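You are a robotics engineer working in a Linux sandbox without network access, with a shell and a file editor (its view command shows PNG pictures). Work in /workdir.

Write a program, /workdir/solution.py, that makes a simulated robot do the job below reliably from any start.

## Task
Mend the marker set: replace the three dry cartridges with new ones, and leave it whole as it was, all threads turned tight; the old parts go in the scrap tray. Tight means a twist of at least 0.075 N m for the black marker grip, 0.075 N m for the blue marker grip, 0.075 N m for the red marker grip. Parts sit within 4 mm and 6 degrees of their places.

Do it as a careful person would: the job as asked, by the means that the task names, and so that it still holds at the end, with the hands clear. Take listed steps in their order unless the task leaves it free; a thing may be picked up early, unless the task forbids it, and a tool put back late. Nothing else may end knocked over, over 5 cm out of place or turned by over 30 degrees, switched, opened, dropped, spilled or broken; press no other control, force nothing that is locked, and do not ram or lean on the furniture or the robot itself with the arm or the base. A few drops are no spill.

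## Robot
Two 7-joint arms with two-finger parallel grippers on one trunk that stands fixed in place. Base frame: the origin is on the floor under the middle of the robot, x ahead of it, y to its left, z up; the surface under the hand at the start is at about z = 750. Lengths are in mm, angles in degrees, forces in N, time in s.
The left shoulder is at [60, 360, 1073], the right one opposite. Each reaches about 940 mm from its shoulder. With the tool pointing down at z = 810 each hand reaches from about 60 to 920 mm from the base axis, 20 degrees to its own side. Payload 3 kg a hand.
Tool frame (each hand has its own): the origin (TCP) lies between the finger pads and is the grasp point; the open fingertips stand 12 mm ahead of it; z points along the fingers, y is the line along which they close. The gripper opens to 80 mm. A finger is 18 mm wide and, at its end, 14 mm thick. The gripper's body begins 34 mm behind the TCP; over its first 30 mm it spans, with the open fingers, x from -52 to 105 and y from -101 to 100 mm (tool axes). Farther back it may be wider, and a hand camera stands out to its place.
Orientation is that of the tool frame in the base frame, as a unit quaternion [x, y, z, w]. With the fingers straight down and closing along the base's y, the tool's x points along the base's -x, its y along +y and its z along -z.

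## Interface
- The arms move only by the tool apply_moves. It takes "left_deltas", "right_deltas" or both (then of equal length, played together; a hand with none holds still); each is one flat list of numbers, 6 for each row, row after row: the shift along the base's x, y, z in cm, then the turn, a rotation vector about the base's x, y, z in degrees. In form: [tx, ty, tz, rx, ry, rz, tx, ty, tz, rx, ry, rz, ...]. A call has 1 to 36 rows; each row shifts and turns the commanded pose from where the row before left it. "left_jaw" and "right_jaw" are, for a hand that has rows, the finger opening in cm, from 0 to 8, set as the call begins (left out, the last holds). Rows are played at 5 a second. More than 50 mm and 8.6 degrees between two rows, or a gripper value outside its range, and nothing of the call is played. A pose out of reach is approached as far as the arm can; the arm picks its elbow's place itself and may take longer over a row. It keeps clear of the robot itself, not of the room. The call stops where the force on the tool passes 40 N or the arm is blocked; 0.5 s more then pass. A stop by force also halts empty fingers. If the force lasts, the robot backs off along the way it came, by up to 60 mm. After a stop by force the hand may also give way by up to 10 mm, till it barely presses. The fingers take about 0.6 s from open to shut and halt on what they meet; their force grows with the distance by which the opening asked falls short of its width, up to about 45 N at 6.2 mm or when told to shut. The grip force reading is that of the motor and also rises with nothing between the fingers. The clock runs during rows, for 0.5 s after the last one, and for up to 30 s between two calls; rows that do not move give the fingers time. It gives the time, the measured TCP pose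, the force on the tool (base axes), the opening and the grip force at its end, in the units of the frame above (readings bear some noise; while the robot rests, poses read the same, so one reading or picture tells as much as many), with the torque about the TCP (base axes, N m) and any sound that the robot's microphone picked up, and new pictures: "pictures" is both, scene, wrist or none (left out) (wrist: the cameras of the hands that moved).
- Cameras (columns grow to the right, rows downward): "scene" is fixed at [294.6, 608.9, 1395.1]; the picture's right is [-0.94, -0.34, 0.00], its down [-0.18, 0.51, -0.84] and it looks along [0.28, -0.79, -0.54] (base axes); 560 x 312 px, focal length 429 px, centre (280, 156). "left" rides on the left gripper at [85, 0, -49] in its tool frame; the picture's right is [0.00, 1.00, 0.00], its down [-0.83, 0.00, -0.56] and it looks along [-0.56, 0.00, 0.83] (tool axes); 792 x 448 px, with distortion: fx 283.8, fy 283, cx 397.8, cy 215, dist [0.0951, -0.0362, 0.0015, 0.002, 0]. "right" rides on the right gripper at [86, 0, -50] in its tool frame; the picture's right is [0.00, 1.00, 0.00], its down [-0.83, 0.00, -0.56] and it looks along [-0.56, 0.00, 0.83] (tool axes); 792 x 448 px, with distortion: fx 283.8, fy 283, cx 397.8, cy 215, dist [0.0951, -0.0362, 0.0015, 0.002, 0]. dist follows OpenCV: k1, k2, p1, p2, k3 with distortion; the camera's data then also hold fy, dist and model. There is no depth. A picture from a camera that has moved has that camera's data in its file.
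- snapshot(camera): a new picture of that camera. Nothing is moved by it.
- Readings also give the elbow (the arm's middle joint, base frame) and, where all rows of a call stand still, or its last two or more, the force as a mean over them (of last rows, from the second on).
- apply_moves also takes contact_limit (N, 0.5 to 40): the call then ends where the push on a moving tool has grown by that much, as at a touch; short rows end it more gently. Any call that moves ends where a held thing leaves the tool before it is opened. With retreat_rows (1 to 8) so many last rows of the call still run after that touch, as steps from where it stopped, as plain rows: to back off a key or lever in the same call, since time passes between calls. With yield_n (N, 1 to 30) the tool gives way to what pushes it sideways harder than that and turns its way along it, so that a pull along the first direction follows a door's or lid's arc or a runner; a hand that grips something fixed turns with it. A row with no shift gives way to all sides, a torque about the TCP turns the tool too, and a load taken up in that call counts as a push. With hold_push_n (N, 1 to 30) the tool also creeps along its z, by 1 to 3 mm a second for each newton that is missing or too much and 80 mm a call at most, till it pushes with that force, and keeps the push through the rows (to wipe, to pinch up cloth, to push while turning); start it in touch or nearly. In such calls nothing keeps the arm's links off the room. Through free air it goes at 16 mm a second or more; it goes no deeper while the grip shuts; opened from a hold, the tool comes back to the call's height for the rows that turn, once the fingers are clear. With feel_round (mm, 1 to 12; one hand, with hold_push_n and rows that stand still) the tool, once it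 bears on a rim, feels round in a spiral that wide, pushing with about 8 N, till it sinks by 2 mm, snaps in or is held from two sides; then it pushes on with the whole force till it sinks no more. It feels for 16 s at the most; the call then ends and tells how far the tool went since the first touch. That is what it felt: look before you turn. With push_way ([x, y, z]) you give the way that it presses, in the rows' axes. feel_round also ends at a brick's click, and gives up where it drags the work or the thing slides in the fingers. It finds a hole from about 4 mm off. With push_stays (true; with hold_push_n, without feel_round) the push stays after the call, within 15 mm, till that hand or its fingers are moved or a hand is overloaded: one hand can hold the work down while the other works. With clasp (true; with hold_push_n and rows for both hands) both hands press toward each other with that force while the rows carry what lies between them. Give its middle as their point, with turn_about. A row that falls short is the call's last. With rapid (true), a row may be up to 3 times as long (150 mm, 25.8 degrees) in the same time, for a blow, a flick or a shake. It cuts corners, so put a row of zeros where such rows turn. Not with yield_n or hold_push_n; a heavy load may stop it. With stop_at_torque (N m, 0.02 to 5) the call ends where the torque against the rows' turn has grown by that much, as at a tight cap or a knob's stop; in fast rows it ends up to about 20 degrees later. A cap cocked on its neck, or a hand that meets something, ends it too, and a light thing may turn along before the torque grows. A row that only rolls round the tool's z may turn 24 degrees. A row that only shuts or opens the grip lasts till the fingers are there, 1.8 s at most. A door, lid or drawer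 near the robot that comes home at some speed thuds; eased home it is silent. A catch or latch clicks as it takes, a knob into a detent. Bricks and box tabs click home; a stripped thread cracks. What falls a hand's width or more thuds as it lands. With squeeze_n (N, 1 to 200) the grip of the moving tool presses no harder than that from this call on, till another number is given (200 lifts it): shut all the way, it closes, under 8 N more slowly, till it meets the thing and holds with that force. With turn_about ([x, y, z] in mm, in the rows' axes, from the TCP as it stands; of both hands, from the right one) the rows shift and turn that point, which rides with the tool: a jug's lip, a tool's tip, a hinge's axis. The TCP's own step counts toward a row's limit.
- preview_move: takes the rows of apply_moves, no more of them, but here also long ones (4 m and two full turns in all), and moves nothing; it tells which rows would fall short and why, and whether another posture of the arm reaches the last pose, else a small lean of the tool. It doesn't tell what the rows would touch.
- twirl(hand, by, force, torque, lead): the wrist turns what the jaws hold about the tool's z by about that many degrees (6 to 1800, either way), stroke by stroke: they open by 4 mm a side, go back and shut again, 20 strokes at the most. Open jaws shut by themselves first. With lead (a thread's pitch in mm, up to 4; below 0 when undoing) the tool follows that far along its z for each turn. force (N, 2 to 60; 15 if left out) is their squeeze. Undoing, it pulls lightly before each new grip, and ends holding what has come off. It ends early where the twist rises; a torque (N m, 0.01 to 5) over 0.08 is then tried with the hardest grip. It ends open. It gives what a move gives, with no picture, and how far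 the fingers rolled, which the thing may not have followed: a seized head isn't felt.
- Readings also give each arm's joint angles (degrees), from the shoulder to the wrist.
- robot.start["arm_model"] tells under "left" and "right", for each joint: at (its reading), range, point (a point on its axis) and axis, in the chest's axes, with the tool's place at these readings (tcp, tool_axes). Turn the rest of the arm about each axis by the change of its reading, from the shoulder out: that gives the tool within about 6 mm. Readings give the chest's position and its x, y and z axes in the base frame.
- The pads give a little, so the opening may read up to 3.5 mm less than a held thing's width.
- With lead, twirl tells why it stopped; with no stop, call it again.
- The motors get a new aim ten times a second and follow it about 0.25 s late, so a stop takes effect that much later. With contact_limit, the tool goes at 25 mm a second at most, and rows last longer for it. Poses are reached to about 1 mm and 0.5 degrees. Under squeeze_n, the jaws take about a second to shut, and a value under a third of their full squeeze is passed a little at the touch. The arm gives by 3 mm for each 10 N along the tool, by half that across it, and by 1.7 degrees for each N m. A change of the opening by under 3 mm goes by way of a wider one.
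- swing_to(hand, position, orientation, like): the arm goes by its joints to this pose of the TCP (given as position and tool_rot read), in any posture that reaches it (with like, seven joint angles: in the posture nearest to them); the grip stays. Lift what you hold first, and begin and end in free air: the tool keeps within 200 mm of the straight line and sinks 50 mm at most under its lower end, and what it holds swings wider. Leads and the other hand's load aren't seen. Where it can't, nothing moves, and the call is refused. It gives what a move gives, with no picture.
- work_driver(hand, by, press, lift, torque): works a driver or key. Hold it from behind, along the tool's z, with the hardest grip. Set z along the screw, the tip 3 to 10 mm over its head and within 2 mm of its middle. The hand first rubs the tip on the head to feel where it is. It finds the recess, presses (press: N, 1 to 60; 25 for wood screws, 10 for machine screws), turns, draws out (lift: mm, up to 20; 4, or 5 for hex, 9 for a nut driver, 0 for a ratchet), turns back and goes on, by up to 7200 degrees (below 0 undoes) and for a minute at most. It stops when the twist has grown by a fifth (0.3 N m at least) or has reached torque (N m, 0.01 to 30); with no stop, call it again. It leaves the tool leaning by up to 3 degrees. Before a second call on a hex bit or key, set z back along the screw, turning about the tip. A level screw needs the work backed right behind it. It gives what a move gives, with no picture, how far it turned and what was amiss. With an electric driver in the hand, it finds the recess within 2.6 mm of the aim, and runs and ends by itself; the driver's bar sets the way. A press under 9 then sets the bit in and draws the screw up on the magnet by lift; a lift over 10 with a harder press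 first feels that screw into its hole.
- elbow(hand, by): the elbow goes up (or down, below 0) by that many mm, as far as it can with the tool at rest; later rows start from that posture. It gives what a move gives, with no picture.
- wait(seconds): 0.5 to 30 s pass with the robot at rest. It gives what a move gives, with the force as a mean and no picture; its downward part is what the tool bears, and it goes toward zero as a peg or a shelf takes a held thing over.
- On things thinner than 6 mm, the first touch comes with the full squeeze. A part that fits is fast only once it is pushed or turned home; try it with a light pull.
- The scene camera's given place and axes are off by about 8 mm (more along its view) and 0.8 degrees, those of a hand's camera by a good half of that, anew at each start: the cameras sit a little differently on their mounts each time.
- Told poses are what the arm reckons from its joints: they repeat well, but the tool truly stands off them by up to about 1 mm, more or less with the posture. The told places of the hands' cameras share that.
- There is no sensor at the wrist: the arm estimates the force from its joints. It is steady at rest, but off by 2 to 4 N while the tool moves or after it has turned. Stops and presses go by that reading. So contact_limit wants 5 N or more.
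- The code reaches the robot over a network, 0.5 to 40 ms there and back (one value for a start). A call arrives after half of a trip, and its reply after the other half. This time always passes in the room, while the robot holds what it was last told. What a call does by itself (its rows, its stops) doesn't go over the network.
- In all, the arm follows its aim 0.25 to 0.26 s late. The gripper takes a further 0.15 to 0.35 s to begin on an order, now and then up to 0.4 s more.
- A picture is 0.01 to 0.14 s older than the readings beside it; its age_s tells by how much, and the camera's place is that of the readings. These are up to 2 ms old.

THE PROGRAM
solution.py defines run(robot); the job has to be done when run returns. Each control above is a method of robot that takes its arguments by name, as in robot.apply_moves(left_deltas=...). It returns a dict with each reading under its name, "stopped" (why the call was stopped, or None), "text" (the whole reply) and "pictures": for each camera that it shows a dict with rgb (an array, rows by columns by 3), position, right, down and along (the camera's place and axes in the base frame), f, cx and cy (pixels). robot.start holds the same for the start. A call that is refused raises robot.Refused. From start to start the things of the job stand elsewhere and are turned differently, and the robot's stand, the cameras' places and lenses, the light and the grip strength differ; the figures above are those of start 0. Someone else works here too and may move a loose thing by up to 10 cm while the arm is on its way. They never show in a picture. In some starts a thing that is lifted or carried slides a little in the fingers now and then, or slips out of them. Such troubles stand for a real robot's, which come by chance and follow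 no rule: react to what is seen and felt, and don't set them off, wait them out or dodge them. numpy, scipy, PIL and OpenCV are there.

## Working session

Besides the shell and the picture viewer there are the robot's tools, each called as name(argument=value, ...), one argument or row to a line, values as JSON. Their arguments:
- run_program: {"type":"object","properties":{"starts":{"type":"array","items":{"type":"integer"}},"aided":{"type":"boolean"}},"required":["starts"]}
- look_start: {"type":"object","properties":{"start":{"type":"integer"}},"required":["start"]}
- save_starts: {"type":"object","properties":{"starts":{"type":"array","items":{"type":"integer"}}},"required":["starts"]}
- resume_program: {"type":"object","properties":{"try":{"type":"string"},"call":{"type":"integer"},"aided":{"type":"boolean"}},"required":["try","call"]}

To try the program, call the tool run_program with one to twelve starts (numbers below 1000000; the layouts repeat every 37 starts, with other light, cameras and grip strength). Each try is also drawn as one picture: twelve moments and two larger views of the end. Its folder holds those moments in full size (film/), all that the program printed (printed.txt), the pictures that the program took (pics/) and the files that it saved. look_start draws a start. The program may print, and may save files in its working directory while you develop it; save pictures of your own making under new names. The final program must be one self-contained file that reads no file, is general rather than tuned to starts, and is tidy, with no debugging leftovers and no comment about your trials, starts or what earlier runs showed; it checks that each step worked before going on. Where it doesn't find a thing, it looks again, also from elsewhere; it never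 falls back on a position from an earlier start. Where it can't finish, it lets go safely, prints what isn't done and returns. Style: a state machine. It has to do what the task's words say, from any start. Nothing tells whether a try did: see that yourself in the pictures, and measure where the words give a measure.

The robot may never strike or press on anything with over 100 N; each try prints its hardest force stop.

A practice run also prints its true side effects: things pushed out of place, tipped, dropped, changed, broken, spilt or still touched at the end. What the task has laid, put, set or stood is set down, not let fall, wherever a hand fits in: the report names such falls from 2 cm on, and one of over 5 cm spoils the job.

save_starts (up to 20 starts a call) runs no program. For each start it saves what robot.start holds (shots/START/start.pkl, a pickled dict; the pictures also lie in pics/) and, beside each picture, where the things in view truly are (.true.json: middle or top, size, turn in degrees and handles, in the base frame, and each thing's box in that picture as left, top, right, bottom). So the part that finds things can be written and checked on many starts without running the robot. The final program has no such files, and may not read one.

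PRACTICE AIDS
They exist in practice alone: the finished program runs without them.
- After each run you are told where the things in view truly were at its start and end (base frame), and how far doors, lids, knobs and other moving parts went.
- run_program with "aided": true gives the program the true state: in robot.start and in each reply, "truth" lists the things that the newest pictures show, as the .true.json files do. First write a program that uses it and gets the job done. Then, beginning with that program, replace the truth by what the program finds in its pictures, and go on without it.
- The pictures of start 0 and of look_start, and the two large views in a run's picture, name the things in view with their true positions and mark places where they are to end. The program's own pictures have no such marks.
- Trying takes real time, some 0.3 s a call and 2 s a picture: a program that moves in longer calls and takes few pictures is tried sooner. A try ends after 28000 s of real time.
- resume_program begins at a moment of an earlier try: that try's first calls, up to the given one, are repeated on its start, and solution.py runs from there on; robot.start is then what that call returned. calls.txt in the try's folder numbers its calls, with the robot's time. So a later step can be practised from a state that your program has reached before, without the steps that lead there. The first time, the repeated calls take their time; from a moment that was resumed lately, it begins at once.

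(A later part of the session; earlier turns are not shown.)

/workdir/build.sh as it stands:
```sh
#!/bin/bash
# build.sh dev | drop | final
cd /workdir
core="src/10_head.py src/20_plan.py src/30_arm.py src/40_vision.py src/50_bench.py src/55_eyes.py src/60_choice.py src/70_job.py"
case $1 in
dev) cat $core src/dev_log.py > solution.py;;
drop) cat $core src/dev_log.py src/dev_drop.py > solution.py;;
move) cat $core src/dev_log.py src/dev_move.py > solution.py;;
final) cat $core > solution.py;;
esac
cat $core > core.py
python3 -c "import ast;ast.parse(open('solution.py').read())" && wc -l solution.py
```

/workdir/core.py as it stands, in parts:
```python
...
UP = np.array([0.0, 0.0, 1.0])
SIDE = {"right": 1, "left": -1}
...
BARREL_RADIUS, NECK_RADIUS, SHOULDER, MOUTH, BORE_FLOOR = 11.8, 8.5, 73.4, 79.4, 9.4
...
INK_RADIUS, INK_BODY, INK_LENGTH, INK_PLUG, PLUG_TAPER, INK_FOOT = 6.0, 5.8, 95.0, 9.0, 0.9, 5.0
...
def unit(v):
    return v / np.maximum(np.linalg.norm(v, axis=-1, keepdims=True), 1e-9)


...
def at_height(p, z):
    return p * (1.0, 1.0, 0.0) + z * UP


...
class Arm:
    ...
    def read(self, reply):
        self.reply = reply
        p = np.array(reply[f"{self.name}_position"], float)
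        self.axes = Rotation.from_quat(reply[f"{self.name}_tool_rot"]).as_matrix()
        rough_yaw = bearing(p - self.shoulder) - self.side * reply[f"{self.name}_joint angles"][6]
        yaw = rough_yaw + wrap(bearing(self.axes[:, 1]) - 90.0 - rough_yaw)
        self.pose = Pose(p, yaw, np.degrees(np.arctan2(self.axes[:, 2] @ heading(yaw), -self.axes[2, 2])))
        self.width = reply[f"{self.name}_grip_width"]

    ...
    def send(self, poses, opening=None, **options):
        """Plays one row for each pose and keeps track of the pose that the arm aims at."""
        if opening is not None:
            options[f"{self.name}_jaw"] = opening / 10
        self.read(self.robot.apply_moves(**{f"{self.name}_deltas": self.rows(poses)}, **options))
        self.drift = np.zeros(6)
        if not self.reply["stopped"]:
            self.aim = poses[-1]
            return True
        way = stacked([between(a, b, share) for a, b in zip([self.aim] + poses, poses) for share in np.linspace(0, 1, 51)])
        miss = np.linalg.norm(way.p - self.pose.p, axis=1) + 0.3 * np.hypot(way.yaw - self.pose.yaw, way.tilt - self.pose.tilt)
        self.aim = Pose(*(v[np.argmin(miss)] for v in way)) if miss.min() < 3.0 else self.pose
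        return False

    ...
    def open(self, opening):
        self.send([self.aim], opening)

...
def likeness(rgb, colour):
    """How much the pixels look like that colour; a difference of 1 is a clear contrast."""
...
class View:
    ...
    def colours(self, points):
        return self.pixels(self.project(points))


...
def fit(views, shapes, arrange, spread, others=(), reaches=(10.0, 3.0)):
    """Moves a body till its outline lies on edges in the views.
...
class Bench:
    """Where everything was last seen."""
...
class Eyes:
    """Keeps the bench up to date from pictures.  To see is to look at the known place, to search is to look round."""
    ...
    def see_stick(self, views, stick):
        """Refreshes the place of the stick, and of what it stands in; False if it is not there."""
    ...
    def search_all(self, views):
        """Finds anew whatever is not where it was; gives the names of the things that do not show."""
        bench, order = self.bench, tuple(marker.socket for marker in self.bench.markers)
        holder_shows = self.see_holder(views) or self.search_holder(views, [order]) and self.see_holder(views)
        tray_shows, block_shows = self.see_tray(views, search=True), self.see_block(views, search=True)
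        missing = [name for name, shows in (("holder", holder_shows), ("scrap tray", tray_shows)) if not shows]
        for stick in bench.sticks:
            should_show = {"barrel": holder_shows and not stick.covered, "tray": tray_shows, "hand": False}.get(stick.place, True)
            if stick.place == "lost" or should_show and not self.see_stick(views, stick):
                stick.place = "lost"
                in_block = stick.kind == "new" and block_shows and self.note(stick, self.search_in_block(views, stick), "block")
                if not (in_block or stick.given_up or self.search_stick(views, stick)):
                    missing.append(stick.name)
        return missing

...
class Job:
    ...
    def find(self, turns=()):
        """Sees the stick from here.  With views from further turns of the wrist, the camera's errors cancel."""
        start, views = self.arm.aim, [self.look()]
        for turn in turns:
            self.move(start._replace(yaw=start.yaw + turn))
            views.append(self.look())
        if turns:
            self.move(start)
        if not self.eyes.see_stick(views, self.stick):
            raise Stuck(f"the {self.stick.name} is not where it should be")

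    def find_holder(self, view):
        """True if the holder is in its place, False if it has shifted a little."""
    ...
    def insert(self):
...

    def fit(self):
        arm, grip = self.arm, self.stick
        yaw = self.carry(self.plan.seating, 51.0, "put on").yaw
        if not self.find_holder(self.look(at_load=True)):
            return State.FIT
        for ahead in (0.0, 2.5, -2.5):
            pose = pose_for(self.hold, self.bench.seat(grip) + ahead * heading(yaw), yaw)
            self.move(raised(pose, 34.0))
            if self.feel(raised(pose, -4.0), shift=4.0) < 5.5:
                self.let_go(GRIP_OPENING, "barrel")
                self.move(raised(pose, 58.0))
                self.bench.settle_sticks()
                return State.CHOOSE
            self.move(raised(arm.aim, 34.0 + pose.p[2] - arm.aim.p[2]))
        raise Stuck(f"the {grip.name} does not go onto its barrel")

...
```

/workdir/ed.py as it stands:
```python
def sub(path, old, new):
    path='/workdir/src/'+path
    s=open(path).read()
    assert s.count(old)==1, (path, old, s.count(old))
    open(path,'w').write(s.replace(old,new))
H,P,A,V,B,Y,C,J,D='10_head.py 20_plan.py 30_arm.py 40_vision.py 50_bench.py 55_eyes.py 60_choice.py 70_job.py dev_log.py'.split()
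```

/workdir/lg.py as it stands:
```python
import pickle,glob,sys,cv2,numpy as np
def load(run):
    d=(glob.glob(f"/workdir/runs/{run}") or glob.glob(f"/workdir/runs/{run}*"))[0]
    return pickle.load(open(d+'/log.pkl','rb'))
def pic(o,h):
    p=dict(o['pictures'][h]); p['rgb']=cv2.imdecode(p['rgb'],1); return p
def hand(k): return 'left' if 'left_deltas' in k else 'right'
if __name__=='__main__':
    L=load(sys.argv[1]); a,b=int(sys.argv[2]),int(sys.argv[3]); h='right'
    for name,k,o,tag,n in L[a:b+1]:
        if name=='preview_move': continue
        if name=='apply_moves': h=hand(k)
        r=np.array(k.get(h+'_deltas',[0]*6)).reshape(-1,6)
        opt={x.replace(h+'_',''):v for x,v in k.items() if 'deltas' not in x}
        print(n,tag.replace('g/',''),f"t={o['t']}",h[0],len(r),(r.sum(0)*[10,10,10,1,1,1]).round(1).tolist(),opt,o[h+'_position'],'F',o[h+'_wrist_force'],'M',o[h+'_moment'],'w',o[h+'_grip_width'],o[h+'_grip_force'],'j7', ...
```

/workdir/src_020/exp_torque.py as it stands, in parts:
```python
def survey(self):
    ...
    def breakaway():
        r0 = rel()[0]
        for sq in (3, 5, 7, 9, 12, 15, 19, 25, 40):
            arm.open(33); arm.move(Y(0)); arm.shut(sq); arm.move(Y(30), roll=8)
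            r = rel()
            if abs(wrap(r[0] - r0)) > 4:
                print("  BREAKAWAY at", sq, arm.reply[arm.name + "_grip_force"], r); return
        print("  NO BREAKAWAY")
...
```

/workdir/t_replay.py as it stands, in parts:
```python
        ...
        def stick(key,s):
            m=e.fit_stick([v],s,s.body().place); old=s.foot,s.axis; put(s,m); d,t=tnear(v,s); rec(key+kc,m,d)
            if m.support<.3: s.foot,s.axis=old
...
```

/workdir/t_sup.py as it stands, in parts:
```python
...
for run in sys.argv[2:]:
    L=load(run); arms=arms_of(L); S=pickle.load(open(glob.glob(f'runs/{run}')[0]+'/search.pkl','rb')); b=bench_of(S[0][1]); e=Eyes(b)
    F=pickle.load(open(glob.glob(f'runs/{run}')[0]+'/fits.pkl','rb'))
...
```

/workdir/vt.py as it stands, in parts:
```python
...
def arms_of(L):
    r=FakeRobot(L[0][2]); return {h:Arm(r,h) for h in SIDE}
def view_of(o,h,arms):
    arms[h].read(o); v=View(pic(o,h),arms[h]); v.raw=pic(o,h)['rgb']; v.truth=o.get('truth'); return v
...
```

```bash
cd /workdir; head -c 3500 runs/021_start92/printed.txt | cut -c1-420
```

```text
SURV.#0 UNSC.blag#40 PARK.blag#64 UNSC.blug#78 PARK.blug#104 UNSC.redg#118 <SHIFT holder [-20.  -5.] -1> unscrew: the red grip is not where it should be
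RECO.redg#126 UNSC.redg#136 PARK.redg#159 FETC.blad#173 SCRA.blad#181 <SHIFT tray [31. 21.] -2> scrap: the tray is not where it was
RECO.blad#184 SCRA.blad#194 FETC.blud#205 <SHIFT holder [ 2. 19.] -7> fetch: the dry blue cartridge is not where it should be
RECO.blud#209 FETC.blud#221 SCRA.blud#229 FETC.redd#240 SCRA.redd#248 FETC.blan#259 INSE.blan#270 FETC.blun#279 <SHIFT block [  4. -19.] -17> fetch: the new blue cartridge is not where it should be
RECO.blun#283 FETC.blun#294 INSE.blun#302 [held new blue cartridge #305 [-2.8  0.1  3.4] turn 0.7] FETC.redn#311 INSE.redn#319 <SHIFT holder [13. 83.] 13> [held new red cartridge #322 [-2.1  0.3  3.2] turn 0.6] insert: the holder is not where it was
RECO.redn#322 INSE.redn#332 FETC.blag#341 FIT.blag#349 fit: the black grip does not go onto its barrel
RECO.blag#367 PPPPP[found new black cartridge lost mid [730.  53. 807.] axis [0.0, 0.0, 1.0]] PARK.blag#391 park: something is in the way of the black grip
RECO.blag#401 [found new black cartridge lost mid [730.  53. 807.] axis [0.0, 0.0, 1.0]] PPPPP[found new black cartridge lost mid [730.  53. 807.] axis [0.0, 0.0, 1.0]] PARK.blag#425 [held black grip #428 [-2.1  0.4  3.4] turn 4.4] park: something is in the way of the black grip
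RECO.blag#435 [found new black cartridge table mid [ 946. -133.  757.] axis [0.17, -0.99, 0.0]] PARK.blag#445 park: something is in the way of the black grip
RECO.blag#455 PARK.blag#465   #472 t=831.2 black.grip:park/put_down/move stopped in row 2 (left hand): the force on the tool passed its limit at 40 N (the readings  p=[670.3, 99.7, 858.8] w=21.3
park: something is in the way of the black grip
RECO.blag#475 PARK.blag#485 park: something is in the way of the black grip
RECO.blag#497 GIVE.blag#507 PARK.blag#507 FETC.blug#522 <SHIFT grip [-15.  99.] 0>   #526 t=912.0 blue.grip:fetch/take/_new_approach/approach/try_travel/move  ['heard: thud'] p=[640.3, 71.5, 885.6] w=19.8
fetch: the blue grip is not where it should be
RECO.blug#528 [found black grip lost mid [657.  67. 860.] axis [-0.01, -0.0, 1.0]] PPPPP[found black grip lost mid [657.  67. 860.] axis [-0.01, -0.0, 1.0]] [found new black cartridge lost mid [ 946. -134.  757.] axis [0.15, -0.99, 0.0]] FETC.blan#552 fetch: the new black cartridge cannot be gripped
RECO.blan#552 [found black grip lost mid [657.  67. 860.] axis [-0.01, -0.0, 1.0]] [found new black cartridge lost mid [ 946. -134.  757.] axis [0.15, -0.99, 0.0]] PPPPP[found black grip lost mid [657.  67. 860.] axis [-0.01, -0.0, 1.0]] [found new black cartridge lost mid [ 946. -134.  757.] axis [0.15, -0.99, 0.0]] recover: not to be seen: new black cartridge
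RECO.blan#576 [found black grip lost mid [657.  67. 860.] axis [-0.01, -0.0, 1.0]] [found new black cartridge lost mid [ 946. -134.  757.] axis [0.15, -0.99, 0.0]] PPPPP[found black grip lost mid [657.  67. 860.] axis [-0.01, -0.0, 1.0]] [found new black cartridge lost mid [ 946. -134.  757.] axis [0.15, -0.99, 0.0]] recover: not to be seen: new black cartridge
RECO.blan#600 [found black grip lost mid [657.  67. 860.] axis [-0.01, -0.0, 1.0]] [found new black cartridge lost mid [ 946. -134.  757.] axis [0.15, -0.99, 0.0]] PPPPP[found black grip lost mid [657.  67. 860.] axis [-0.01, -0.0, 1.0]] [found new black cartridge lost mid [ 946. -134.  757.] axis [0.15, -0.99, 0.0]] recover: not to be seen: 
```

```bash
cd /workdir; python3 lg.py 021_start92 341 372 | cut -c1-250; python3 - <<'E'
import pickle,numpy as np
from lg import load
np.set_printoptions(precision=1,suppress=True,linewidth=200)
F=pickle.load(open('runs/021_start92/fits.pkl','rb')); L=load('021_start92')
for f in F:
    if 338<=f[0]<=356: print(f[:7],np.round(f[7],1),np.round(f[8],3).tolist())
for n in (340,345,352,369,372):
    for k in range(n-3,n+4):
        o=L[k][2]
        if o.get('pictures'):
            print(k,[(t['name'],t.get('centre'),t['yaw']) for t in o['truth'] if 'black' in t['name'] or 'ink c' in t['name']])
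E
```

```text
341 red.new:insert/find/look t=543.4 l 1 [0.0, 0.0, 0.0, 0.0, 0.0, 0.0] {'pictures': 'wrist'} [731.7, -65.0, 887.9] F [-0.6, 0.2, -0.5] M [-0.03, 0.03, -0.12] w 20.4 0.0 j7 -0.5 
343 black.grip:fetch/take/_new_approach/approach/try_travel/move t=545.8 l 8 [-61.5, 165.0, -2.5, 2.4, 9.6, 29.8] {} [669.8, 99.6, 885.5] F [1.3, 0.7, -1.6] M [-0.04, 0.11, -0.05] w 20.4 0.1 j7 15.4 
344 black.grip:fetch/take t=547.0 l 1 [0.3, 0.2, -0.0, 0.2, 0.2, 0.1] {'jaw': np.float64(3.3)} [670.3, 100.5, 885.5] F [0.8, 1.0, -1.5] M [-0.13, 0.1, -0.03] w 32.4 0.0 j7 15.6 
345 black.grip:fetch/take/find/look t=547.7 l 1 [0.0, 0.0, 0.0, 0.0, 0.0, 0.0] {'pictures': 'wrist'} [670.4, 100.5, 885.6] F [0.7, 1.2, -1.6] M [-0.15, 0.07, -0.04] w 32.4 0.0 j7 15.6 
346 black.grip:fetch/take/move t=548.7 l 2 [0.4, -0.5, -45.2, -0.2, 0.0, 0.1] {} [670.4, 99.4, 841.3] F [1.4, 1.2, -0.1] M [-0.15, 0.09, -0.18] w 32.4 0.0 j7 15.0 
347 black.grip:fetch/take/feel t=551.2 l 5 [0.0, 0.0, -50.0, 0.0, 0.0, 0.0] {'contact_limit': 5} [670.6, 99.5, 790.6] F [0.6, -1.1, 1.1] M [0.01, 0.19, 0.14] w 32.4 0.0 j7 13.5 
348 black.grip:fetch/take t=552.7 l 2 [0.0, 0.0, 0.0, 0.0, 0.0, 0.0] {'squeeze_n': 22.0, 'jaw': 0.0} [670.6, 99.5, 790.5] F [0.1, -1.1, 0.2] M [0.0, 0.13, 0.14] w 21.0 19.7 j7 13.5 
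349 black.grip:fetch/move t=553.8 l 3 [0.0, 0.0, 45.0, 0.0, 0.0, 0.0] {} [670.9, 99.3, 835.8] F [-0.9, -1.2, -0.7] M [0.04, 0.06, 0.11] w 21.0 20.3 j7 14.5 
351 black.grip:fit/carry/_new_approach/approach/try_travel/move t=555.8 l 7 [60.2, -46.5, 82.1, 0.0, 0.0, 30.0] {} [729.9, 53.2, 917.4] F [0.9, -0.9, -1.2] M [-0.07, 0.17, 0.01] w 21.0 20.1 j7 46.1 
352 black.grip:fit/look t=556.5 l 1 [0.7, 0.1, 0.0, 0.2, -0.1, 0.1] {'pictures': 'wrist'} [732.0, 53.7, 917.6] F [-1.3, -1.6, -0.2] M [0.01, -0.14, 0.08] w 21.0 20.4 j7 46.7 
353 black.grip:fit/move t=557.3 l 1 [-0.7, -0.0, -17.5, -0.3, 0.2, -0.2] {} [730.4, 53.4, 901.0] F [-0.4, -0.9, 0.1] M [0.0, -0.03, 0.03] w 21.0 19.7 j7 46.5 
354 black.grip:fit/feel t=559.9 l 10 [0.0, 0.0, -38.0, 0.0, 0.0, 0.0] {'contact_limit': 5} [730.6, 53.1, 867.9] F [1.3, -0.3, 1.4] M [0.09, 0.2, 0.08] w 21.0 20.0 j7 46.3 STOP
355 black.grip:fit/feel t=560.6 l 1 [0.0, 0.0, 3.0, 0.0, 0.0, 0.0] {} [730.3, 53.2, 870.8] F [-0.3, 1.7, -1.9] M [-0.16, 0.0, -0.03] w 21.0 20.4 j7 46.3 
356 black.grip:fit/feel t=561.8 l 5 [0.0, 0.0, -8.8, 0.0, 0.0, 0.0] {'contact_limit': 5} [730.5, 53.0, 867.7] F [0.4, -0.7, 3.3] M [0.06, -0.03, 0.08] w 21.0 19.5 j7 46.3 STOP
357 black.grip:fit/move t=562.7 l 1 [0.0, 0.0, 32.4, 0.0, 0.0, 0.0] {} [730.4, 53.3, 900.2] F [0.8, -2.0, 0.9] M [0.18, 0.07, -0.02] w 21.0 19.8 j7 46.5 
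358 black.grip:fit/move t=563.4 l 1 [2.2, 1.2, 0.0, 0.0, 0.0, 0.0] {} [733.0, 54.5, 900.3] F [0.4, -2.0, 1.3] M [0.12, -0.03, 0.04] w 21.0 20.3 j7 46.4 
359 black.grip:fit/feel t=565.9 l 10 [0.0, 0.0, -38.0, 0.0, 0.0, 0.0] {'contact_limit': 5} [732.4, 54.4, 867.8] F [0.7, 0.4, 0.3] M [-0.03, 0.14, 0.09] w 21.0 20.3 j7 46.2 STOP
360 black.grip:fit/feel t=566.6 l 1 [0.0, 0.0, 3.0, 0.0, 0.0, 0.0] {} [732.2, 54.6, 871.0] F [-0.3, 0.9, -1.8] M [-0.08, 0.04, -0.02] w 21.0 19.9 j7 46.2 
361 black.grip:fit/feel t=567.9 l 5 [0.0, 0.0, -8.7, 0.0, 0.0, 0.0] {'contact_limit': 5} [733.1, 54.7, 868.0] F [-1.9, 0.2, 1.1] M [-0.1, -0.08, 0.04] w 21.0 19.9 j7 46.1 STOP
362 black.grip:fit/move t=568.8 l 1 [0.0, 0.0, 32.1, 0.0, 0.0, 0.0] {} [733.3, 54.6, 900.4] F [0.2, -1.8, 2.5] M [0.27, 0.06, 0.08] w 21.0 20.5 j7 46.6 
363 black.grip:fit/move t=569.5 l 1 [-4.3, -2.5, 0.0, 0.0, 0.0, 0.0] {} [728.6, 52.1, 900.0] F [0.9, -0.6, -0.3] M [0.23, 0.15, -0.02] w 21.0 19.7 j7 46.9 
364 black.grip:fit/feel t=570.6 l 10 [0.0, 0.0, -38.0, 0.0, 0.0, 0.0] {'contact_limit': 5} [728.5, 52.0, 896.9] F [-1.4, 2.4, 2.1] M [-0.32, -0.2, 0.1] w 21.0 19.8 j7 46.9 STOP
365 black.grip:fit/feel t=571.3 l 1 [0.0, 0.0, 3.0, 0.0, 0.0, 0.0] {} [728.7, 51.9, 899.5] F [-0.8, 0.6, 0.4] M [-0.15, -0.14, 0.06] w 21.0 19.9 j7 46.9 
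366 black.grip:fit/feel t=572.7 l 19 [0.0, 0.0, -37.8, 0.0, 0.0, 0.0] {'contact_limit': 5} [728.7, 51.9, 896.7] F [-0.1, -0.6, 1.3] M [0.04, 0.02, 0.05] w 21.0 19.6 j7 46.9 STOP
367 black.grip:fit/move t=573.4 l 1 [0.0, 0.0, 3.4, 0.0, 0.0, 0.0] {} [728.5, 51.7, 899.9] F [0.2, -0.2, 0.1] M [-0.02, 0.06, -0.05] w 21.0 20.2 j7 47.0 
368 black.grip:recover/rise/move t=574.5 l 3 [0.0, 0.0, 40.4, 0.0, 0.0, 0.0] {} [728.5, 52.7, 940.2] F [1.0, 0.6, -0.9] M [-0.03, 0.1, -0.1] w 21.0 20.5 j7 47.5 
370 black.grip:recover/look_from/try_travel/move t=576.3 l 6 [-39.1, -126.4, 60.0, 0.1, -0.3, -15.0] {} [689.2, -74.0, 999.8] F [0.8, -0.1, 0.9] M [0.08, 0.08, -0.07] w 21.0 19.7 j7 45.1 
371 black.grip:recover/look_from/look t=577.0 l 1 [0.4, -0.0, 0.5, -0.1, -0.2, -0.0] {'pictures': 'wrist'} [689.2, -74.0, 1000.8] F [-0.4, -0.4, -0.1] M [0.1, -0.04, -0.08] w 21.0 19.6 j7 45.2 
(341, 'fit_flat', 'holder', 1, 0.81, 447, array([ 0.3,  0.6,  2.1, -0. ])) [730.3  -4.7 752.6] [0.0, 0.0, 1.0]
(341, 'fit_stick', 'new red cartridge', 1, 0.81, 37, array([ 2. , -0.9,  0.2])) [731.6 -63.6 760.1] [0.0, 0.0, 1.0]
(345, 'fit_stick', 'black grip', 1, 0.85, 99, array([ 0.5, -0.1,  0.1])) [670.7  99.8 751.9] [-0.004, -0.001, 1.0]
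(352, 'held', 'black grip', 1, 0, 0, array([ 0.3, -0.1,  0.4])) [-0.3 -0.1 38.1] [0.005, -0.0, -1.0]
(352, 'fit_flat', 'holder', 1, 0.8, 400, array([0.2, 0.2, 1.6, 0.1])) [730.4  -4.5 752.1] [0.0, 0.0, 1.0]
341 [('black marker barrel', [729.0, 53.0, 792.0], -89.0), ('ink cartridge', [729.0, 52.0, 806.0], -111.0), ('ink cartridge', [729.0, -5.0, 806.0], -81.0), ('ink cartridge', [729.0, -63.0, 806.0], -91.0), ('black marker grip', [669.0, 100.0, 780.0], -108.0), ('black marker cap', [669.0, 100.0, 803.0], -108.0)]
345 [('black marker barrel', [729.0, 53.0, 792.0], -89.0), ('ink cartridge', [729.0, 52.0, 806.0], -111.0), ('ink cartridge', [729.0, -5.0, 806.0], -81.0), ('ink cartridge', [729.0, -63.0, 806.0], -91.0), ('black marker grip', [669.0, 100.0, 780.0], -108.0), ('black marker cap', [669.0, 100.0, 803.0], -108.0)]
352 [('black marker barrel', [729.0, 53.0, 792.0], -89.0), ('ink cartridge', [729.0, 52.0, 806.0], -111.0), ('ink cartridge', [729.0, -5.0, 806.0], -81.0), ('ink cartridge', [729.0, -63.0, 806.0], -91.0), ('black marker grip', [730.0, 53.0, 908.0], -78.0), ('black marker cap', [730.0, 53.0, 930.0], -78.0)]
371 [('black marker barrel', [685.0, -75.0, 925.0], -104.0), ('ink cartridge', [686.0, -75.0, 940.0], -126.0), ('ink cartridge', [729.0, -5.0, 806.0], -81.0), ('ink cartridge', [729.0, -63.0, 806.0], -91.0), ('black marker grip', [688.0, -74.0, 991.0], -92.0), ('black marker cap', [689.0, -74.0, 1013.0], -92.0)]
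371 [('black marker barrel', [685.0, -75.0, 925.0], -104.0), ('ink cartridge', [686.0, -75.0, 940.0], -126.0), ('ink cartridge', [729.0, -5.0, 806.0], -81.0), ('ink cartridge', [729.0, -63.0, 806.0], -91.0), ('black marker grip', [688.0, -74.0, 991.0], -92.0), ('black marker cap', [689.0, -74.0, 1013.0], -92.0)]
374 [('black marker barrel', [688.0, 86.0, 925.0], -104.0), ('ink cartridge', [689.0, 86.0, 939.0], -126.0), ('ink cartridge', [729.0, -5.0, 806.0], -81.0), ('ink cartridge', [729.0, -63.0, 806.0], -91.0), ('black marker grip', [690.0, 86.0, 991.0], -92.0), ('black marker cap', [690.0, 86.0, 1013.0], -92.0)]
```

```bash
cd /workdir; cat > t_fit.py <<'E'
import glob,os,sys,pickle,numpy as np
from lg import *
rows=[]
for d in sorted(glob.glob('runs/019_*')+glob.glob('runs/020_*')+glob.glob('runs/021_*')):
    L=load(os.path.basename(d)); out=[]
    for i,(name,k,o,tag,n) in enumerate(L):
        if tag.endswith('fit/feel') and not L[i-1][3].endswith('fit/feel'):
            h=hand(k); r=np.array(k[h+'_deltas']).reshape(-1,6); z0=L[i-1][2][h+'_position'][2]
            j=i
            while L[j+1][3].endswith('fit/feel'): j+=1
            last=L[j]; rr=np.array(last[1][h+'_deltas']).reshape(-1,6)
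            out.append(f"{h[0]}{j-i+1} {last[2][h+'_position'][2]:.1f}({last[2][h+'_position'][2]-(z0-34.4):+.1f}){'' if last[2]['stopped'] else 'N'}")
    print(os.path.basename(d)[-11:],' '.join(out),flush=True)
E
python3 t_fit.py
```

```text
019_start63 l3 865.5(-1.2) r3 866.1(+1.3) r3 865.6(+0.8)
019_start74 r3 865.2(-0.9) r3 863.1(-0.5) l3 864.6(+0.9)
019_start78 r3 864.0(-0.6) r3 862.1(-0.9) l3 863.1(+1.7)
019_start79 r3 864.9(+0.6) l3 862.8(-0.4)N r3 864.1(+0.0)
019_start80 r3 864.4(+0.4) r3 862.8(+0.4) r3 863.5(+0.5)
019_start81 r7 864.9(-0.7) r3 864.2(-0.6) l3 864.6(+0.6)
019_start82 l3 868.0(+1.2) r3 866.3(-0.5) l3 864.5(+0.7)
019_start83 l3 864.8(-0.3) r3 864.7(-0.3) r3 865.1(+0.1)
019_start84 r3 865.7(-0.5) r3 863.3(+0.2) r3 864.7(-0.4)
019_start85 l3 865.3(+0.7) l3 864.1(+0.0) r3 864.0(-1.0)
019_start86 l3 863.8(+0.8) r3 863.6(+1.2) r3 863.0(+1.3)
019_start87 r3 865.8(+0.3) r1 862.9(-2.9)N l3 863.1(+1.1)
020_start49 l1 865.0(-0.4)N r3 865.2(+0.9) r3 864.6(+0.6)
020_start50 r3 864.0(+0.3) r3 863.7(+0.6) l3 863.8(-0.2)
020_start51 r3 865.9(-0.2) l3 864.1(-0.4) l3 865.0(-0.3)
020_start52 l3 863.0(-1.0) l3 866.5(+0.6) l3 863.9(-0.4)
020_start53 l3 866.0(+0.6) r3 864.3(-1.6) r3 863.3(-0.1)
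020_start54 r3 865.7(-0.1) l3 864.7(+0.7) l3 864.7(+0.7)
020_start55 l3 863.9(+0.4) r3 863.3(-1.7) r3 863.7(+0.6)
020_start56 l3 865.5(+0.4) l3 865.5(+1.0) l3 865.2(+0.3)
020_start57 r3 865.4(-0.2) r3 863.0(-1.1) l3 863.9(+0.5)
020_start58 l3 864.2(-0.2) r3 863.8(-1.0) r1 863.6(-1.2)N
020_start59 r3 864.7(-0.6) l3 863.3(+0.6) l3 863.9(+1.0)
020_start60 r3 865.4(-0.3) l3 863.7(-0.1) l3 864.6(+1.2)
021_start88 r1 865.2(-1.2)N l3 865.1(+1.0) l3 865.7(+0.9)
021_start89 r3 865.1(-0.7) l3 864.4(+0.1) l3 865.6(+0.0)
021_start90 l3 863.7(+0.3) r3 864.5(-1.3) r3 864.4(-1.4)
021_start91 r3 865.7(+0.5) l3 866.5(-0.3) l3 866.3(+0.9)
021_start92 l3 867.7(+1.1) l3 868.0(+2.1) l3 896.7(+31.1) r3 864.8(-2.2) r1 864.0(-1.9)N
021_start93 l3 864.9(+1.1) l3 864.7(+0.7) l3 864.2(+0.3)
```

```bash
cd /workdir; cat > t_margin.py <<'E'
from vt import *
from collections import defaultdict
R=defaultdict(list)
for d in sorted(glob.glob('runs/019_*')+glob.glob('runs/020_*')+glob.glob('runs/021_*')):
    run=os.path.basename(d)
    if run=='021_start92': continue
    L=load(run); arms=arms_of(L); S=pickle.load(open(d+'/search.pkl','rb')); table=S[0][1]['table']; R['table'].append(table)
    for h in SIDE: arms[h].camera_error=S[0][3][h]
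    b=Bench(); b.table=table; e=Eyes(b)
    for i,(name,k,o,tag,n) in enumerate(L):
        if name!='apply_moves' or ':' not in tag: continue
        h=hand(k); who,st=tag.split(':'); kind=who.split('.')[1]; st=st.replace('_new_approach/','')
        w=o[h+'_grip_width']
        if 'squeeze_n' in k: R[f'width {kind} {st}'].append(w)
        if kind=='grip' and re.match('(park|fit)/(carry|look|travel|move|feel|put_down/(move|feel))',st) and o[h+'_grip_force']>3: R['width held grip '+st[:4]].append(w)
        if kind!='grip' and re.match('(scrap|insert)/(carry|look|travel|move|feel|put_down/(move|feel))',st) and o[h+'_grip_force']>3: R['width held ink '+st[:4]].append(w)
        if st.endswith('feel') and not L[i+1][3].endswith('feel') and L[i+1][1].get(h+'_jaw') is not None:
            R[f'z {kind} {st}'].append(o[h+'_position'][2]-table); R[f'stopped {kind} {st}'].append(bool(o['stopped']))
        if st=='unscrew/look':
            v=view_of(o,h,arms); foot=at_height(v.tool.p,table); front=unit(at_height(v.camera.p-foot,0.0))
            def wh(radius,heights): return np.median(likeness(v.colours(np.array([foot+radius*front+side*np.cross(UP,front)+z*UP for z in heights for side in (-2,0,2)])),'white'))
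            R['shows '+who].append(wh(INK_BODY,MOUTH+np.array([3,4,5]))-wh(BARREL_RADIUS,(50,56,62)))
for k in sorted(R):
    a=np.sort(np.array(R[k],float)); print(f'{k:38s}',len(a),a[:3].round(1),np.median(a).round(1),a[-3:].round(1), f'mean {a.mean():.2f}' if 'stopped' in k else '')
E
OMP_NUM_THREADS=1 python3 t_margin.py
```

```text
shows black.grip                       29 [1.6 1.7 1.7] 2.1 [2.6 2.7 2.7] 
shows blue.grip                        30 [-0.1  1.6  1.8] 2.2 [2.5 2.5 2.6] 
shows red.grip                         30 [-0.7  1.7  1.8] 2.1 [2.4 2.5 2.5] 
stopped dry fetch/take/feel            87 [0. 0. 0.] 0.0 [0. 0. 0.] mean 0.00
stopped dry scrap/put_down/feel        87 [0. 0. 0.] 0.0 [0. 0. 0.] mean 0.00
stopped grip fetch/take/feel           87 [0. 0. 0.] 0.0 [0. 0. 0.] mean 0.00
stopped grip fit/feel                  87 [0. 0. 0.] 1.0 [1. 1. 1.] mean 0.94
stopped grip park/put_down/feel        87 [1. 1. 1.] 1.0 [1. 1. 1.] mean 1.00
stopped grip tighten/take/feel         87 [0. 0. 0.] 0.0 [0. 0. 0.] mean 0.00
stopped grip unscrew/feel              2 [0. 0.] 0.0 [0. 0.] mean 0.00
stopped grip unscrew/take/feel         87 [0. 0. 0.] 0.0 [0. 0. 0.] mean 0.00
stopped new fetch/take/feel            87 [0. 0. 0.] 0.0 [0. 0. 0.] mean 0.00
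stopped new insert/feel                87 [0. 0. 0.] 0.0 [0. 0. 0.] mean 0.00
table                                  29 [747.6 747.9 748.1] 748.8 [749.6 749.7 749.8] 
width dry fetch/take                   87 [10.8 10.8 10.8] 11.0 [11.2 11.4 11.6] 
width grip fetch/take                  87 [21.  21.1 21.1] 21.4 [21.7 21.8 21.8] 
width grip tighten                     87 [21.3 21.3 21.3] 21.8 [22.1 22.1 22.1] 
width grip tighten/screw               174 [21. 21. 21.] 21.4 [21.8 21.8 21.8] 
width grip tighten/take                87 [21. 21. 21.] 21.4 [21.8 21.8 21.8] 
width grip unscrew/screw               176 [21. 21. 21.] 21.4 [21.8 21.8 21.9] 
width grip unscrew/take                87 [20.8 20.8 20.9] 21.2 [21.6 21.7 21.8] 
width held grip fit/                   524 [21. 21. 21.] 21.4 [21.8 21.8 21.8] 
width held grip park                   731 [21. 21. 21.] 21.4 [21.9 21.9 21.9] 
width held ink inse                    447 [11. 11. 11.] 11.3 [11.6 11.6 11.6] 
width held ink scra                    528 [10.7 10.7 10.7] 10.9 [11.4 11.4 11.4] 
width new fetch/take                   87 [11.  11.1 11.1] 11.3 [11.6 11.6 11.6] 
z dry fetch/take/feel                  87 [95.2 95.3 95.3] 96.0 [96.9 96.9 97.1] 
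z dry scrap/put_down/feel              87 [28.9 29.3 29.3] 36.5 [42.4 42.4 42.8] 
z grip fetch/take/feel                 87 [36.8 36.9 37.1] 38.5 [40.2 40.6 41.3] 
z grip fit/feel                        87 [114.  114.1 114.2] 115.7 [117.7 118.  118.7] 
z grip park/put_down/feel              87 [36.7 36.8 37. ] 38.3 [39.4 39.7 42.2] 
z grip tighten/take/feel               87 [113.8 114.4 114.6] 115.8 [117.1 117.6 117.8] 
z grip unscrew/feel                    2 [114.8 115. ] 114.9 [114.8 115. ] 
z grip unscrew/take/feel               87 [110.9 110.9 110.9] 111.9 [113.4 113.4 113.7] 
z new fetch/take/feel                  87 [90.5 90.6 90.7] 91.7 [92.8 93.  93.2] 
z new insert/feel                      87 [95.7 95.7 95.8] 97.4 [99.2 99.7 99.8] 
```

```bash
cd /workdir; python3 - <<'E'
import pickle,numpy as np
from lg import load
np.set_printoptions(precision=1,suppress=True,linewidth=200)
F=pickle.load(open('runs/021_start93/fits.pkl','rb')); L=load('021_start93')
S=pickle.load(open('runs/021_start93/search.pkl','rb'))
for n,b,v,c in S: print(n,[(p,None if f is None else (f+47.5*a).round().tolist()) for p,f,a in b['sticks'][1::3]])
n=S[-1][0]
for f in F:
    if f[0]==n and 'dry' in f[2] and f[4]>0.4: print(f[:6],np.round(f[7]+47.5*f[8],1),np.round(f[8],2).tolist())
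E
```

```text
39 [('barrel', [728.0, 36.0, 806.0]), ('barrel', [729.0, 94.0, 806.0]), ('barrel', [729.0, 152.0, 806.0])]
59 [('barrel', [684.0, -27.0, 806.0]), ('barrel', [692.0, 31.0, 806.0]), ('barrel', [699.0, 88.0, 806.0])]
172 [('barrel', [755.0, 65.0, 806.0]), ('barrel', [751.0, 123.0, 806.0]), ('barrel', [746.0, 181.0, 806.0])]
210 [('barrel', [729.0, 38.0, 806.0]), ('barrel', [729.0, 96.0, 806.0]), ('hand', [759.0, 53.0, 952.0])]
296 [('tray', [854.0, -43.0, 759.0]), ('tray', [824.0, -39.0, 759.0]), ('tray', [841.0, -39.0, 759.0])]
334 [('tray', [823.0, -42.0, 759.0]), ('tray', [791.0, -38.0, 758.0]), ('tray', [841.0, -41.0, 759.0])]
364 [('tray', [855.0, -46.0, 759.0]), ('tray', [824.0, -41.0, 759.0]), ('tray', [845.0, -32.0, 759.0])]
463 [('tray', [854.0, -45.0, 759.0]), ('tray', [824.0, -41.0, 759.0]), ('tray', [845.0, -32.0, 759.0])]
518 [('tray', [845.0, -30.0, 758.0]), ('tray', [824.0, -39.0, 759.0]), ('table', [883.0, 182.0, 767.0])]
(518, 'fit_stick', 'dry red cartridge', 3, 0.52, 141) [845.1 -41.6 758.7] [-0.31, -0.95, 0.0]
(518, 'fit_stick', 'dry red cartridge', 3, 0.54, 161) [827.7 -33.  758.8] [0.39, 0.92, 0.0]
(518, 'fit_stick', 'dry red cartridge', 3, 0.65, 146) [855.3 -45.7 758.8] [-0.4, -0.92, -0.0]
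(518, 'fit_stick', 'dry red cartridge', 3, 0.44, 148) [851.1 -33.4 758.9] [0.4, 0.92, -0.0]
(518, 'fit_stick', 'dry red cartridge', 3, 0.45, 151) [829.4 -29.4 758.7] [-0.37, -0.93, -0.0]
(518, 'fit_stick', 'dry red cartridge', 3, 0.48, 140) [845.8 -41.5 758.7] [-0.32, -0.95, 0.0]
(518, 'fit_stick', 'dry red cartridge', 3, 0.42, 154) [817.9 -55.5 758.7] [-0.4, -0.92, 0.0]
(518, 'fit_stick', 'dry red cartridge', 3, 0.45, 152) [858.9 -37.4 758.8] [0.39, 0.92, 0.0]
(518, 'fit_stick', 'dry red cartridge', 3, 0.54, 146) [793.6 -61.4 758.6] [-0.12, 0.99, 0.0]
(518, 'fit_stick', 'dry red cartridge', 3, 0.53, 158) [827.5 -33.2 758.8] [0.42, 0.91, -0.01]
(518, 'fit_stick', 'dry blue cartridge', 3, 0.63, 161) [824.1 -41.3 758.7] [-0.41, -0.91, 0.0]
(518, 'fit_stick', 'dry blue cartridge', 3, 0.54, 161) [827.7 -33.  758.8] [0.39, 0.92, 0.0]
(518, 'fit_stick', 'dry blue cartridge', 3, 0.44, 148) [851.1 -33.4 758.9] [0.4, 0.92, -0.0]
(518, 'fit_stick', 'dry blue cartridge', 3, 0.5, 152) [791.4 -38.  758.5] [0.1, -1.0, -0.0]
(518, 'fit_stick', 'dry blue cartridge', 3, 0.48, 141) [845.6 -41.7 758.7] [-0.31, -0.95, 0.0]
(518, 'fit_stick', 'dry blue cartridge', 3, 0.41, 132) [835.3 -50.5 758.6] [-0.7, -0.72, -0.0]
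(518, 'fit_stick', 'dry blue cartridge', 3, 0.42, 154) [817.9 -55.5 758.7] [-0.4, -0.92, 0.0]
(518, 'fit_stick', 'dry blue cartridge', 3, 0.54, 146) [793.6 -61.4 758.6] [-0.12, 0.99, 0.0]
(518, 'fit_stick', 'dry blue cartridge', 3, 0.46, 146) [830.4 -27.4 758.6] [-0.4, -0.92, 0.0]
(518, 'fit_stick', 'dry blue cartridge', 3, 0.41, 145) [855.2 -24.6 758.8] [-0.39, -0.92, 0.0]
(518, 'fit_stick', 'dry red cartridge', 3, 0.52, 141) [845.1 -41.6 758.7] [-0.31, -0.95, 0.0]
(518, 'fit_stick', 'dry red cartridge', 3, 0.54, 161) [827.7 -33.  758.8] [0.39, 0.92, 0.0]
(518, 'fit_stick', 'dry red cartridge', 3, 0.65, 146) [855.3 -45.7 758.8] [-0.4, -0.92, -0.0]
(518, 'fit_stick', 'dry red cartridge', 3, 0.44, 148) [851.1 -33.4 758.9] [0.4, 0.92, -0.0]
(518, 'fit_stick', 'dry red cartridge', 3, 0.45, 151) [829.5 -29.3 758.7] [-0.37, -0.93, -0.0]
(518, 'fit_stick', 'dry red cartridge', 3, 0.48, 140) [845.8 -41.5 758.7] [-0.32, -0.95, 0.0]
(518, 'fit_stick', 'dry red cartridge', 3, 0.43, 154) [817.9 -55.5 758.7] [-0.4, -0.92, 0.0]
(518, 'fit_stick', 'dry red cartridge', 3, 0.45, 152) [858.9 -37.4 758.8] [0.39, 0.92, 0.0]
(518, 'fit_stick', 'dry red cartridge', 3, 0.54, 146) [793.6 -61.4 758.6] [-0.12, 0.99, 0.0]
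(518, 'fit_stick', 'dry red cartridge', 3, 0.56, 156) [827.4 -33.2 758.8] [0.42, 0.91, -0.01]
(518, 'fit_stick', 'dry blue cartridge', 3, 0.64, 161) [824.2 -41.3 758.7] [-0.41, -0.91, 0.0]
(518, 'fit_stick', 'dry blue cartridge', 3, 0.54, 161) [827.7 -33.  758.8] [0.39, 0.92, 0.0]
(518, 'fit_stick', 'dry blue cartridge', 3, 0.44, 148) [851.1 -33.4 758.9] [0.4, 0.92, -0.0]
(518, 'fit_stick', 'dry blue cartridge', 3, 0.51, 152) [791.4 -38.  758.5] [0.1, -0.99, -0.0]
(518, 'fit_stick', 'dry blue cartridge', 3, 0.49, 142) [845.2 -41.5 758.7] [-0.31, -0.95, 0.0]
(518, 'fit_stick', 'dry blue cartridge', 3, 0.43, 154) [817.9 -55.5 758.7] [-0.4, -0.92, 0.0]
(518, 'fit_stick', 'dry blue cartridge', 3, 0.54, 146) [793.6 -61.4 758.6] [-0.12, 0.99, 0.0]
(518, 'fit_stick', 'dry blue cartridge', 3, 0.45, 146) [830.5 -27.2 758.5] [-0.4, -0.92, 0.0]
(518, 'fit_stick', 'dry blue cartridge', 3, 0.42, 145) [855.1 -24.6 758.8] [-0.39, -0.92, 0.0]
(518, 'fit_stick', 'dry black cartridge', 3, 0.78, 44) [881.6 181.9 765. ] [0.01, 0.94, -0.35]
```

```bash
cd /workdir; cat > /tmp/e3.py <<'E'
import sys; sys.path.insert(0,'/workdir')
from ed import *
sub(J,"""    def fit(self):
        arm, grip = self.arm, self.stick
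""","""    def fit(self):
        \"\"\"Once the grip is well down over the cartridge it is let go: its thread may have caught and would lift the barrel.\"\"\"
        arm, grip, standout = self.arm, self.stick, BORE_FLOOR + INK_LENGTH - MOUTH
""")
sub(J,"shift=4.0) < 5.5:","shift=4.0) < 4.0 + standout / 2:")
sub(J,"""        if not self.eyes.see_stick(views, self.stick):
            raise""","""        if not self.eyes.see_stick(views, self.stick):
            if self.stick.place == "tray":
                self.stick.place = "lost"
            raise""")
sub(Y,"""            should_show = {"barrel": holder_shows and not stick.covered, "tray": tray_shows, "hand": False}.get(stick.place, True)
""","""            should_show = stick.place in ("block", "table") or stick.place == "barrel" and holder_shows and not stick.covered
""")
E
python3 /tmp/e3.py; ./build.sh dev; grep -l "unscrew" runs/02[01]_*/printed.txt >/dev/null; python3 - <<'E'
import glob,os
from lg import *
for d in sorted(glob.glob('runs/019_*')+glob.glob('runs/020_*')+glob.glob('runs/021_*')):
    L=load(os.path.basename(d))
    for name,k,o,tag,n in L:
        if tag.endswith('unscrew/feel'): print(d,n,tag)
E
```

```text
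1859 solution.py
runs/019_start87 96 blue.grip:unscrew/feel
runs/019_start87 97 blue.grip:unscrew/feel
runs/019_start87 98 blue.grip:unscrew/feel
runs/019_start87 140 red.grip:unscrew/feel
```

```bash
cd /workdir; python3 lg.py 019_start87 84 106 | cut -c1-230;  NC=4 Z=1.3 CROP=250,100,550,448 python3 sh.py 019_start87 unscrew/look
```

```text
84 blue.grip:unscrew/take t=147.8 r 2 [0.0, 0.0, 0.0, 0.0, 0.0, 0.0] {'squeeze_n': 40.0, 'jaw': 0.0} [578.4, -4.2, 859.0] F [-0.2, 1.6, -0.5] M [-0.12, 0.04, 0.07] w 21.4 25.1 j7 93.9 
85 blue.grip:unscrew/screw t=150.7 r 12 [0.0, 0.0, 1.4, 0.0, 0.0, 260.0] {} [578.8, -4.9, 860.5] F [8.8, 4.2, 0.0] M [-0.23, 0.96, -0.29] w 21.1 25.4 j7 -143.3 
86 blue.grip:unscrew/screw t=151.8 r 1 [0.0, 0.0, 0.0, 0.0, 0.0, 0.0] {'jaw': 3.3} [578.6, -4.6, 860.4] F [7.9, 5.2, 0.8] M [0.0, 0.94, -0.3] w 33.2 0.1 j7 -143.8 
87 blue.grip:unscrew/screw t=154.7 r 12 [0.0, 0.0, 0.0, 0.0, 0.0, -260.0] {} [579.1, -5.1, 860.3] F [0.0, 0.9, -1.4] M [-0.15, -0.11, -0.07] w 33.2 0.1 j7 94.4 
88 blue.grip:unscrew/screw t=156.2 r 2 [0.0, 0.0, 0.0, 0.0, 0.0, 0.0] {'squeeze_n': 22.0, 'jaw': 0.0} [578.7, -5.0, 860.4] F [0.2, 0.5, 0.5] M [-0.11, 0.02, -0.15] w 21.7 19.8 j7 94.3 
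89 blue.grip:unscrew/screw t=159.1 r 12 [0.0, 0.0, 1.4, 0.0, 0.0, 260.0] {} [578.3, -4.7, 861.9] F [8.5, 4.4, 2.7] M [-0.14, 1.03, -0.43] w 21.7 19.2 j7 -143.1 
90 blue.grip:unscrew/screw t=160.2 r 1 [0.0, 0.0, 0.0, 0.0, 0.0, 0.0] {'jaw': 3.3} [578.2, -4.7, 861.5] F [9.7, 4.9, 0.9] M [-0.04, 1.1, -0.37] w 32.5 0.1 j7 -143.1 
91 blue.grip:unscrew/screw t=163.1 r 12 [0.0, 0.0, 0.0, 0.0, 0.0, -260.0] {} [577.9, -4.9, 861.4] F [-0.8, 1.9, -0.8] M [-0.28, -0.19, -0.08] w 32.5 0.1 j7 94.5 
92 blue.grip:unscrew/screw t=164.6 r 2 [0.0, 0.0, 0.0, 0.0, 0.0, 0.0] {'squeeze_n': 22.0, 'jaw': 0.0} [578.2, -4.4, 861.4] F [-0.5, 1.2, -0.8] M [-0.21, -0.1, -0.02] w 21.4 19.5 j7 94.4 
93 blue.grip:unscrew/screw t=167.5 r 12 [0.0, 0.0, 1.2, 0.0, 0.0, 260.0] {} [578.4, -4.7, 863.1] F [10.0, 3.2, 0.2] M [-0.1, 0.91, -0.31] w 21.4 19.7 j7 -143.6 
94 blue.grip:unscrew/move t=168.4 r 2 [0.0, 0.0, 18.0, 0.0, 0.0, 0.0] {} [578.3, -4.9, 879.8] F [8.1, 5.2, -3.2] M [-0.06, 0.95, -0.45] w 21.4 20.1 j7 -143.8 
95 blue.grip:unscrew/look t=169.2 r 1 [0.0, 0.0, 0.0, 0.0, 0.0, 0.0] {'pictures': 'wrist'} [578.3, -4.9, 879.6] F [8.6, 6.3, -3.5] M [-0.22, 0.97, -0.45] w 21.4 19.7 j7 -143.8 
96 blue.grip:unscrew/feel t=170.3 r 3 [-0.1, 0.1, -17.2, 0.2, -0.0, -0.0] {'contact_limit': 5} [578.1, -4.8, 873.9] F [0.6, -1.4, 1.7] M [-0.04, 0.01, 0.11] w 21.4 20.3 j7 -143.5 STOP
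97 blue.grip:unscrew/feel t=171.1 r 1 [0.0, 0.0, 3.0, 0.0, 0.0, 0.0] {} [578.2, -4.7, 877.0] F [-1.4, -1.4, 1.3] M [0.06, -0.03, 0.06] w 21.4 19.7 j7 -143.6 
98 blue.grip:unscrew/feel t=173.2 r 8 [0.0, 0.0, -14.1, 0.0, 0.0, 0.0] {'contact_limit': 5} [578.3, -4.7, 862.9] F [3.0, -0.8, 0.6] M [0.06, 0.13, 0.02] w 21.4 19.9 j7 -143.1 
99 blue.grip:unscrew/screw t=174.6 r 1 [0.0, 0.0, 0.0, 0.0, 0.0, 0.0] {'jaw': 3.3} [578.1, -4.4, 862.7] F [1.5, 0.4, 1.0] M [0.01, 0.15, -0.07] w 33.2 0.0 j7 -143.4 
100 blue.grip:unscrew/screw t=177.5 r 12 [0.0, 0.0, 0.0, 0.0, 0.0, -260.0] {} [578.6, -4.5, 862.6] F [-7.2, -4.4, 2.2] M [0.04, -1.11, 0.24] w 33.2 0.1 j7 94.1 
101 blue.grip:unscrew/screw t=179.0 r 2 [0.0, 0.0, 0.0, 0.0, 0.0, 0.0] {'squeeze_n': 22.0, 'jaw': 0.0} [578.3, -4.2, 862.6] F [-8.4, -2.2, 1.2] M [-0.1, -1.19, 0.3] w 21.4 20.1 j7 94.2 
102 blue.grip:unscrew/screw t=182.0 r 12 [0.0, 0.0, 0.0, 0.0, 0.0, 260.0] {} [578.5, -3.9, 863.1] F [3.4, -1.7, 4.3] M [0.4, 0.12, 0.04] w 21.4 20.2 j7 -143.1 
103 blue.grip:unscrew/move t=182.9 r 2 [0.0, 0.0, 18.0, 0.0, 0.0, 0.0] {} [578.0, -4.8, 880.8] F [0.5, -0.9, -0.5] M [0.2, -0.07, -0.02] w 21.4 19.6 j7 -143.9 
104 blue.grip:unscrew/look t=183.6 r 1 [0.0, 0.0, 0.0, 0.0, 0.0, 0.0] {'pictures': 'wrist'} [578.1, -4.7, 880.8] F [0.5, -0.7, 0.1] M [0.18, -0.13, 0.02] w 21.4 19.2 j7 -143.9 
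105 blue.grip:unscrew/move t=184.6 r 2 [0.0, 0.0, 20.0, -0.1, -0.0, -0.0] {} [578.6, -4.6, 900.3] F [0.6, 0.2, -1.0] M [0.1, -0.14, 0.11] w 21.4 19.6 j7 -144.8 
5
```

```bash
cd /workdir; ./build.sh move
```

```text
1909 solution.py
```

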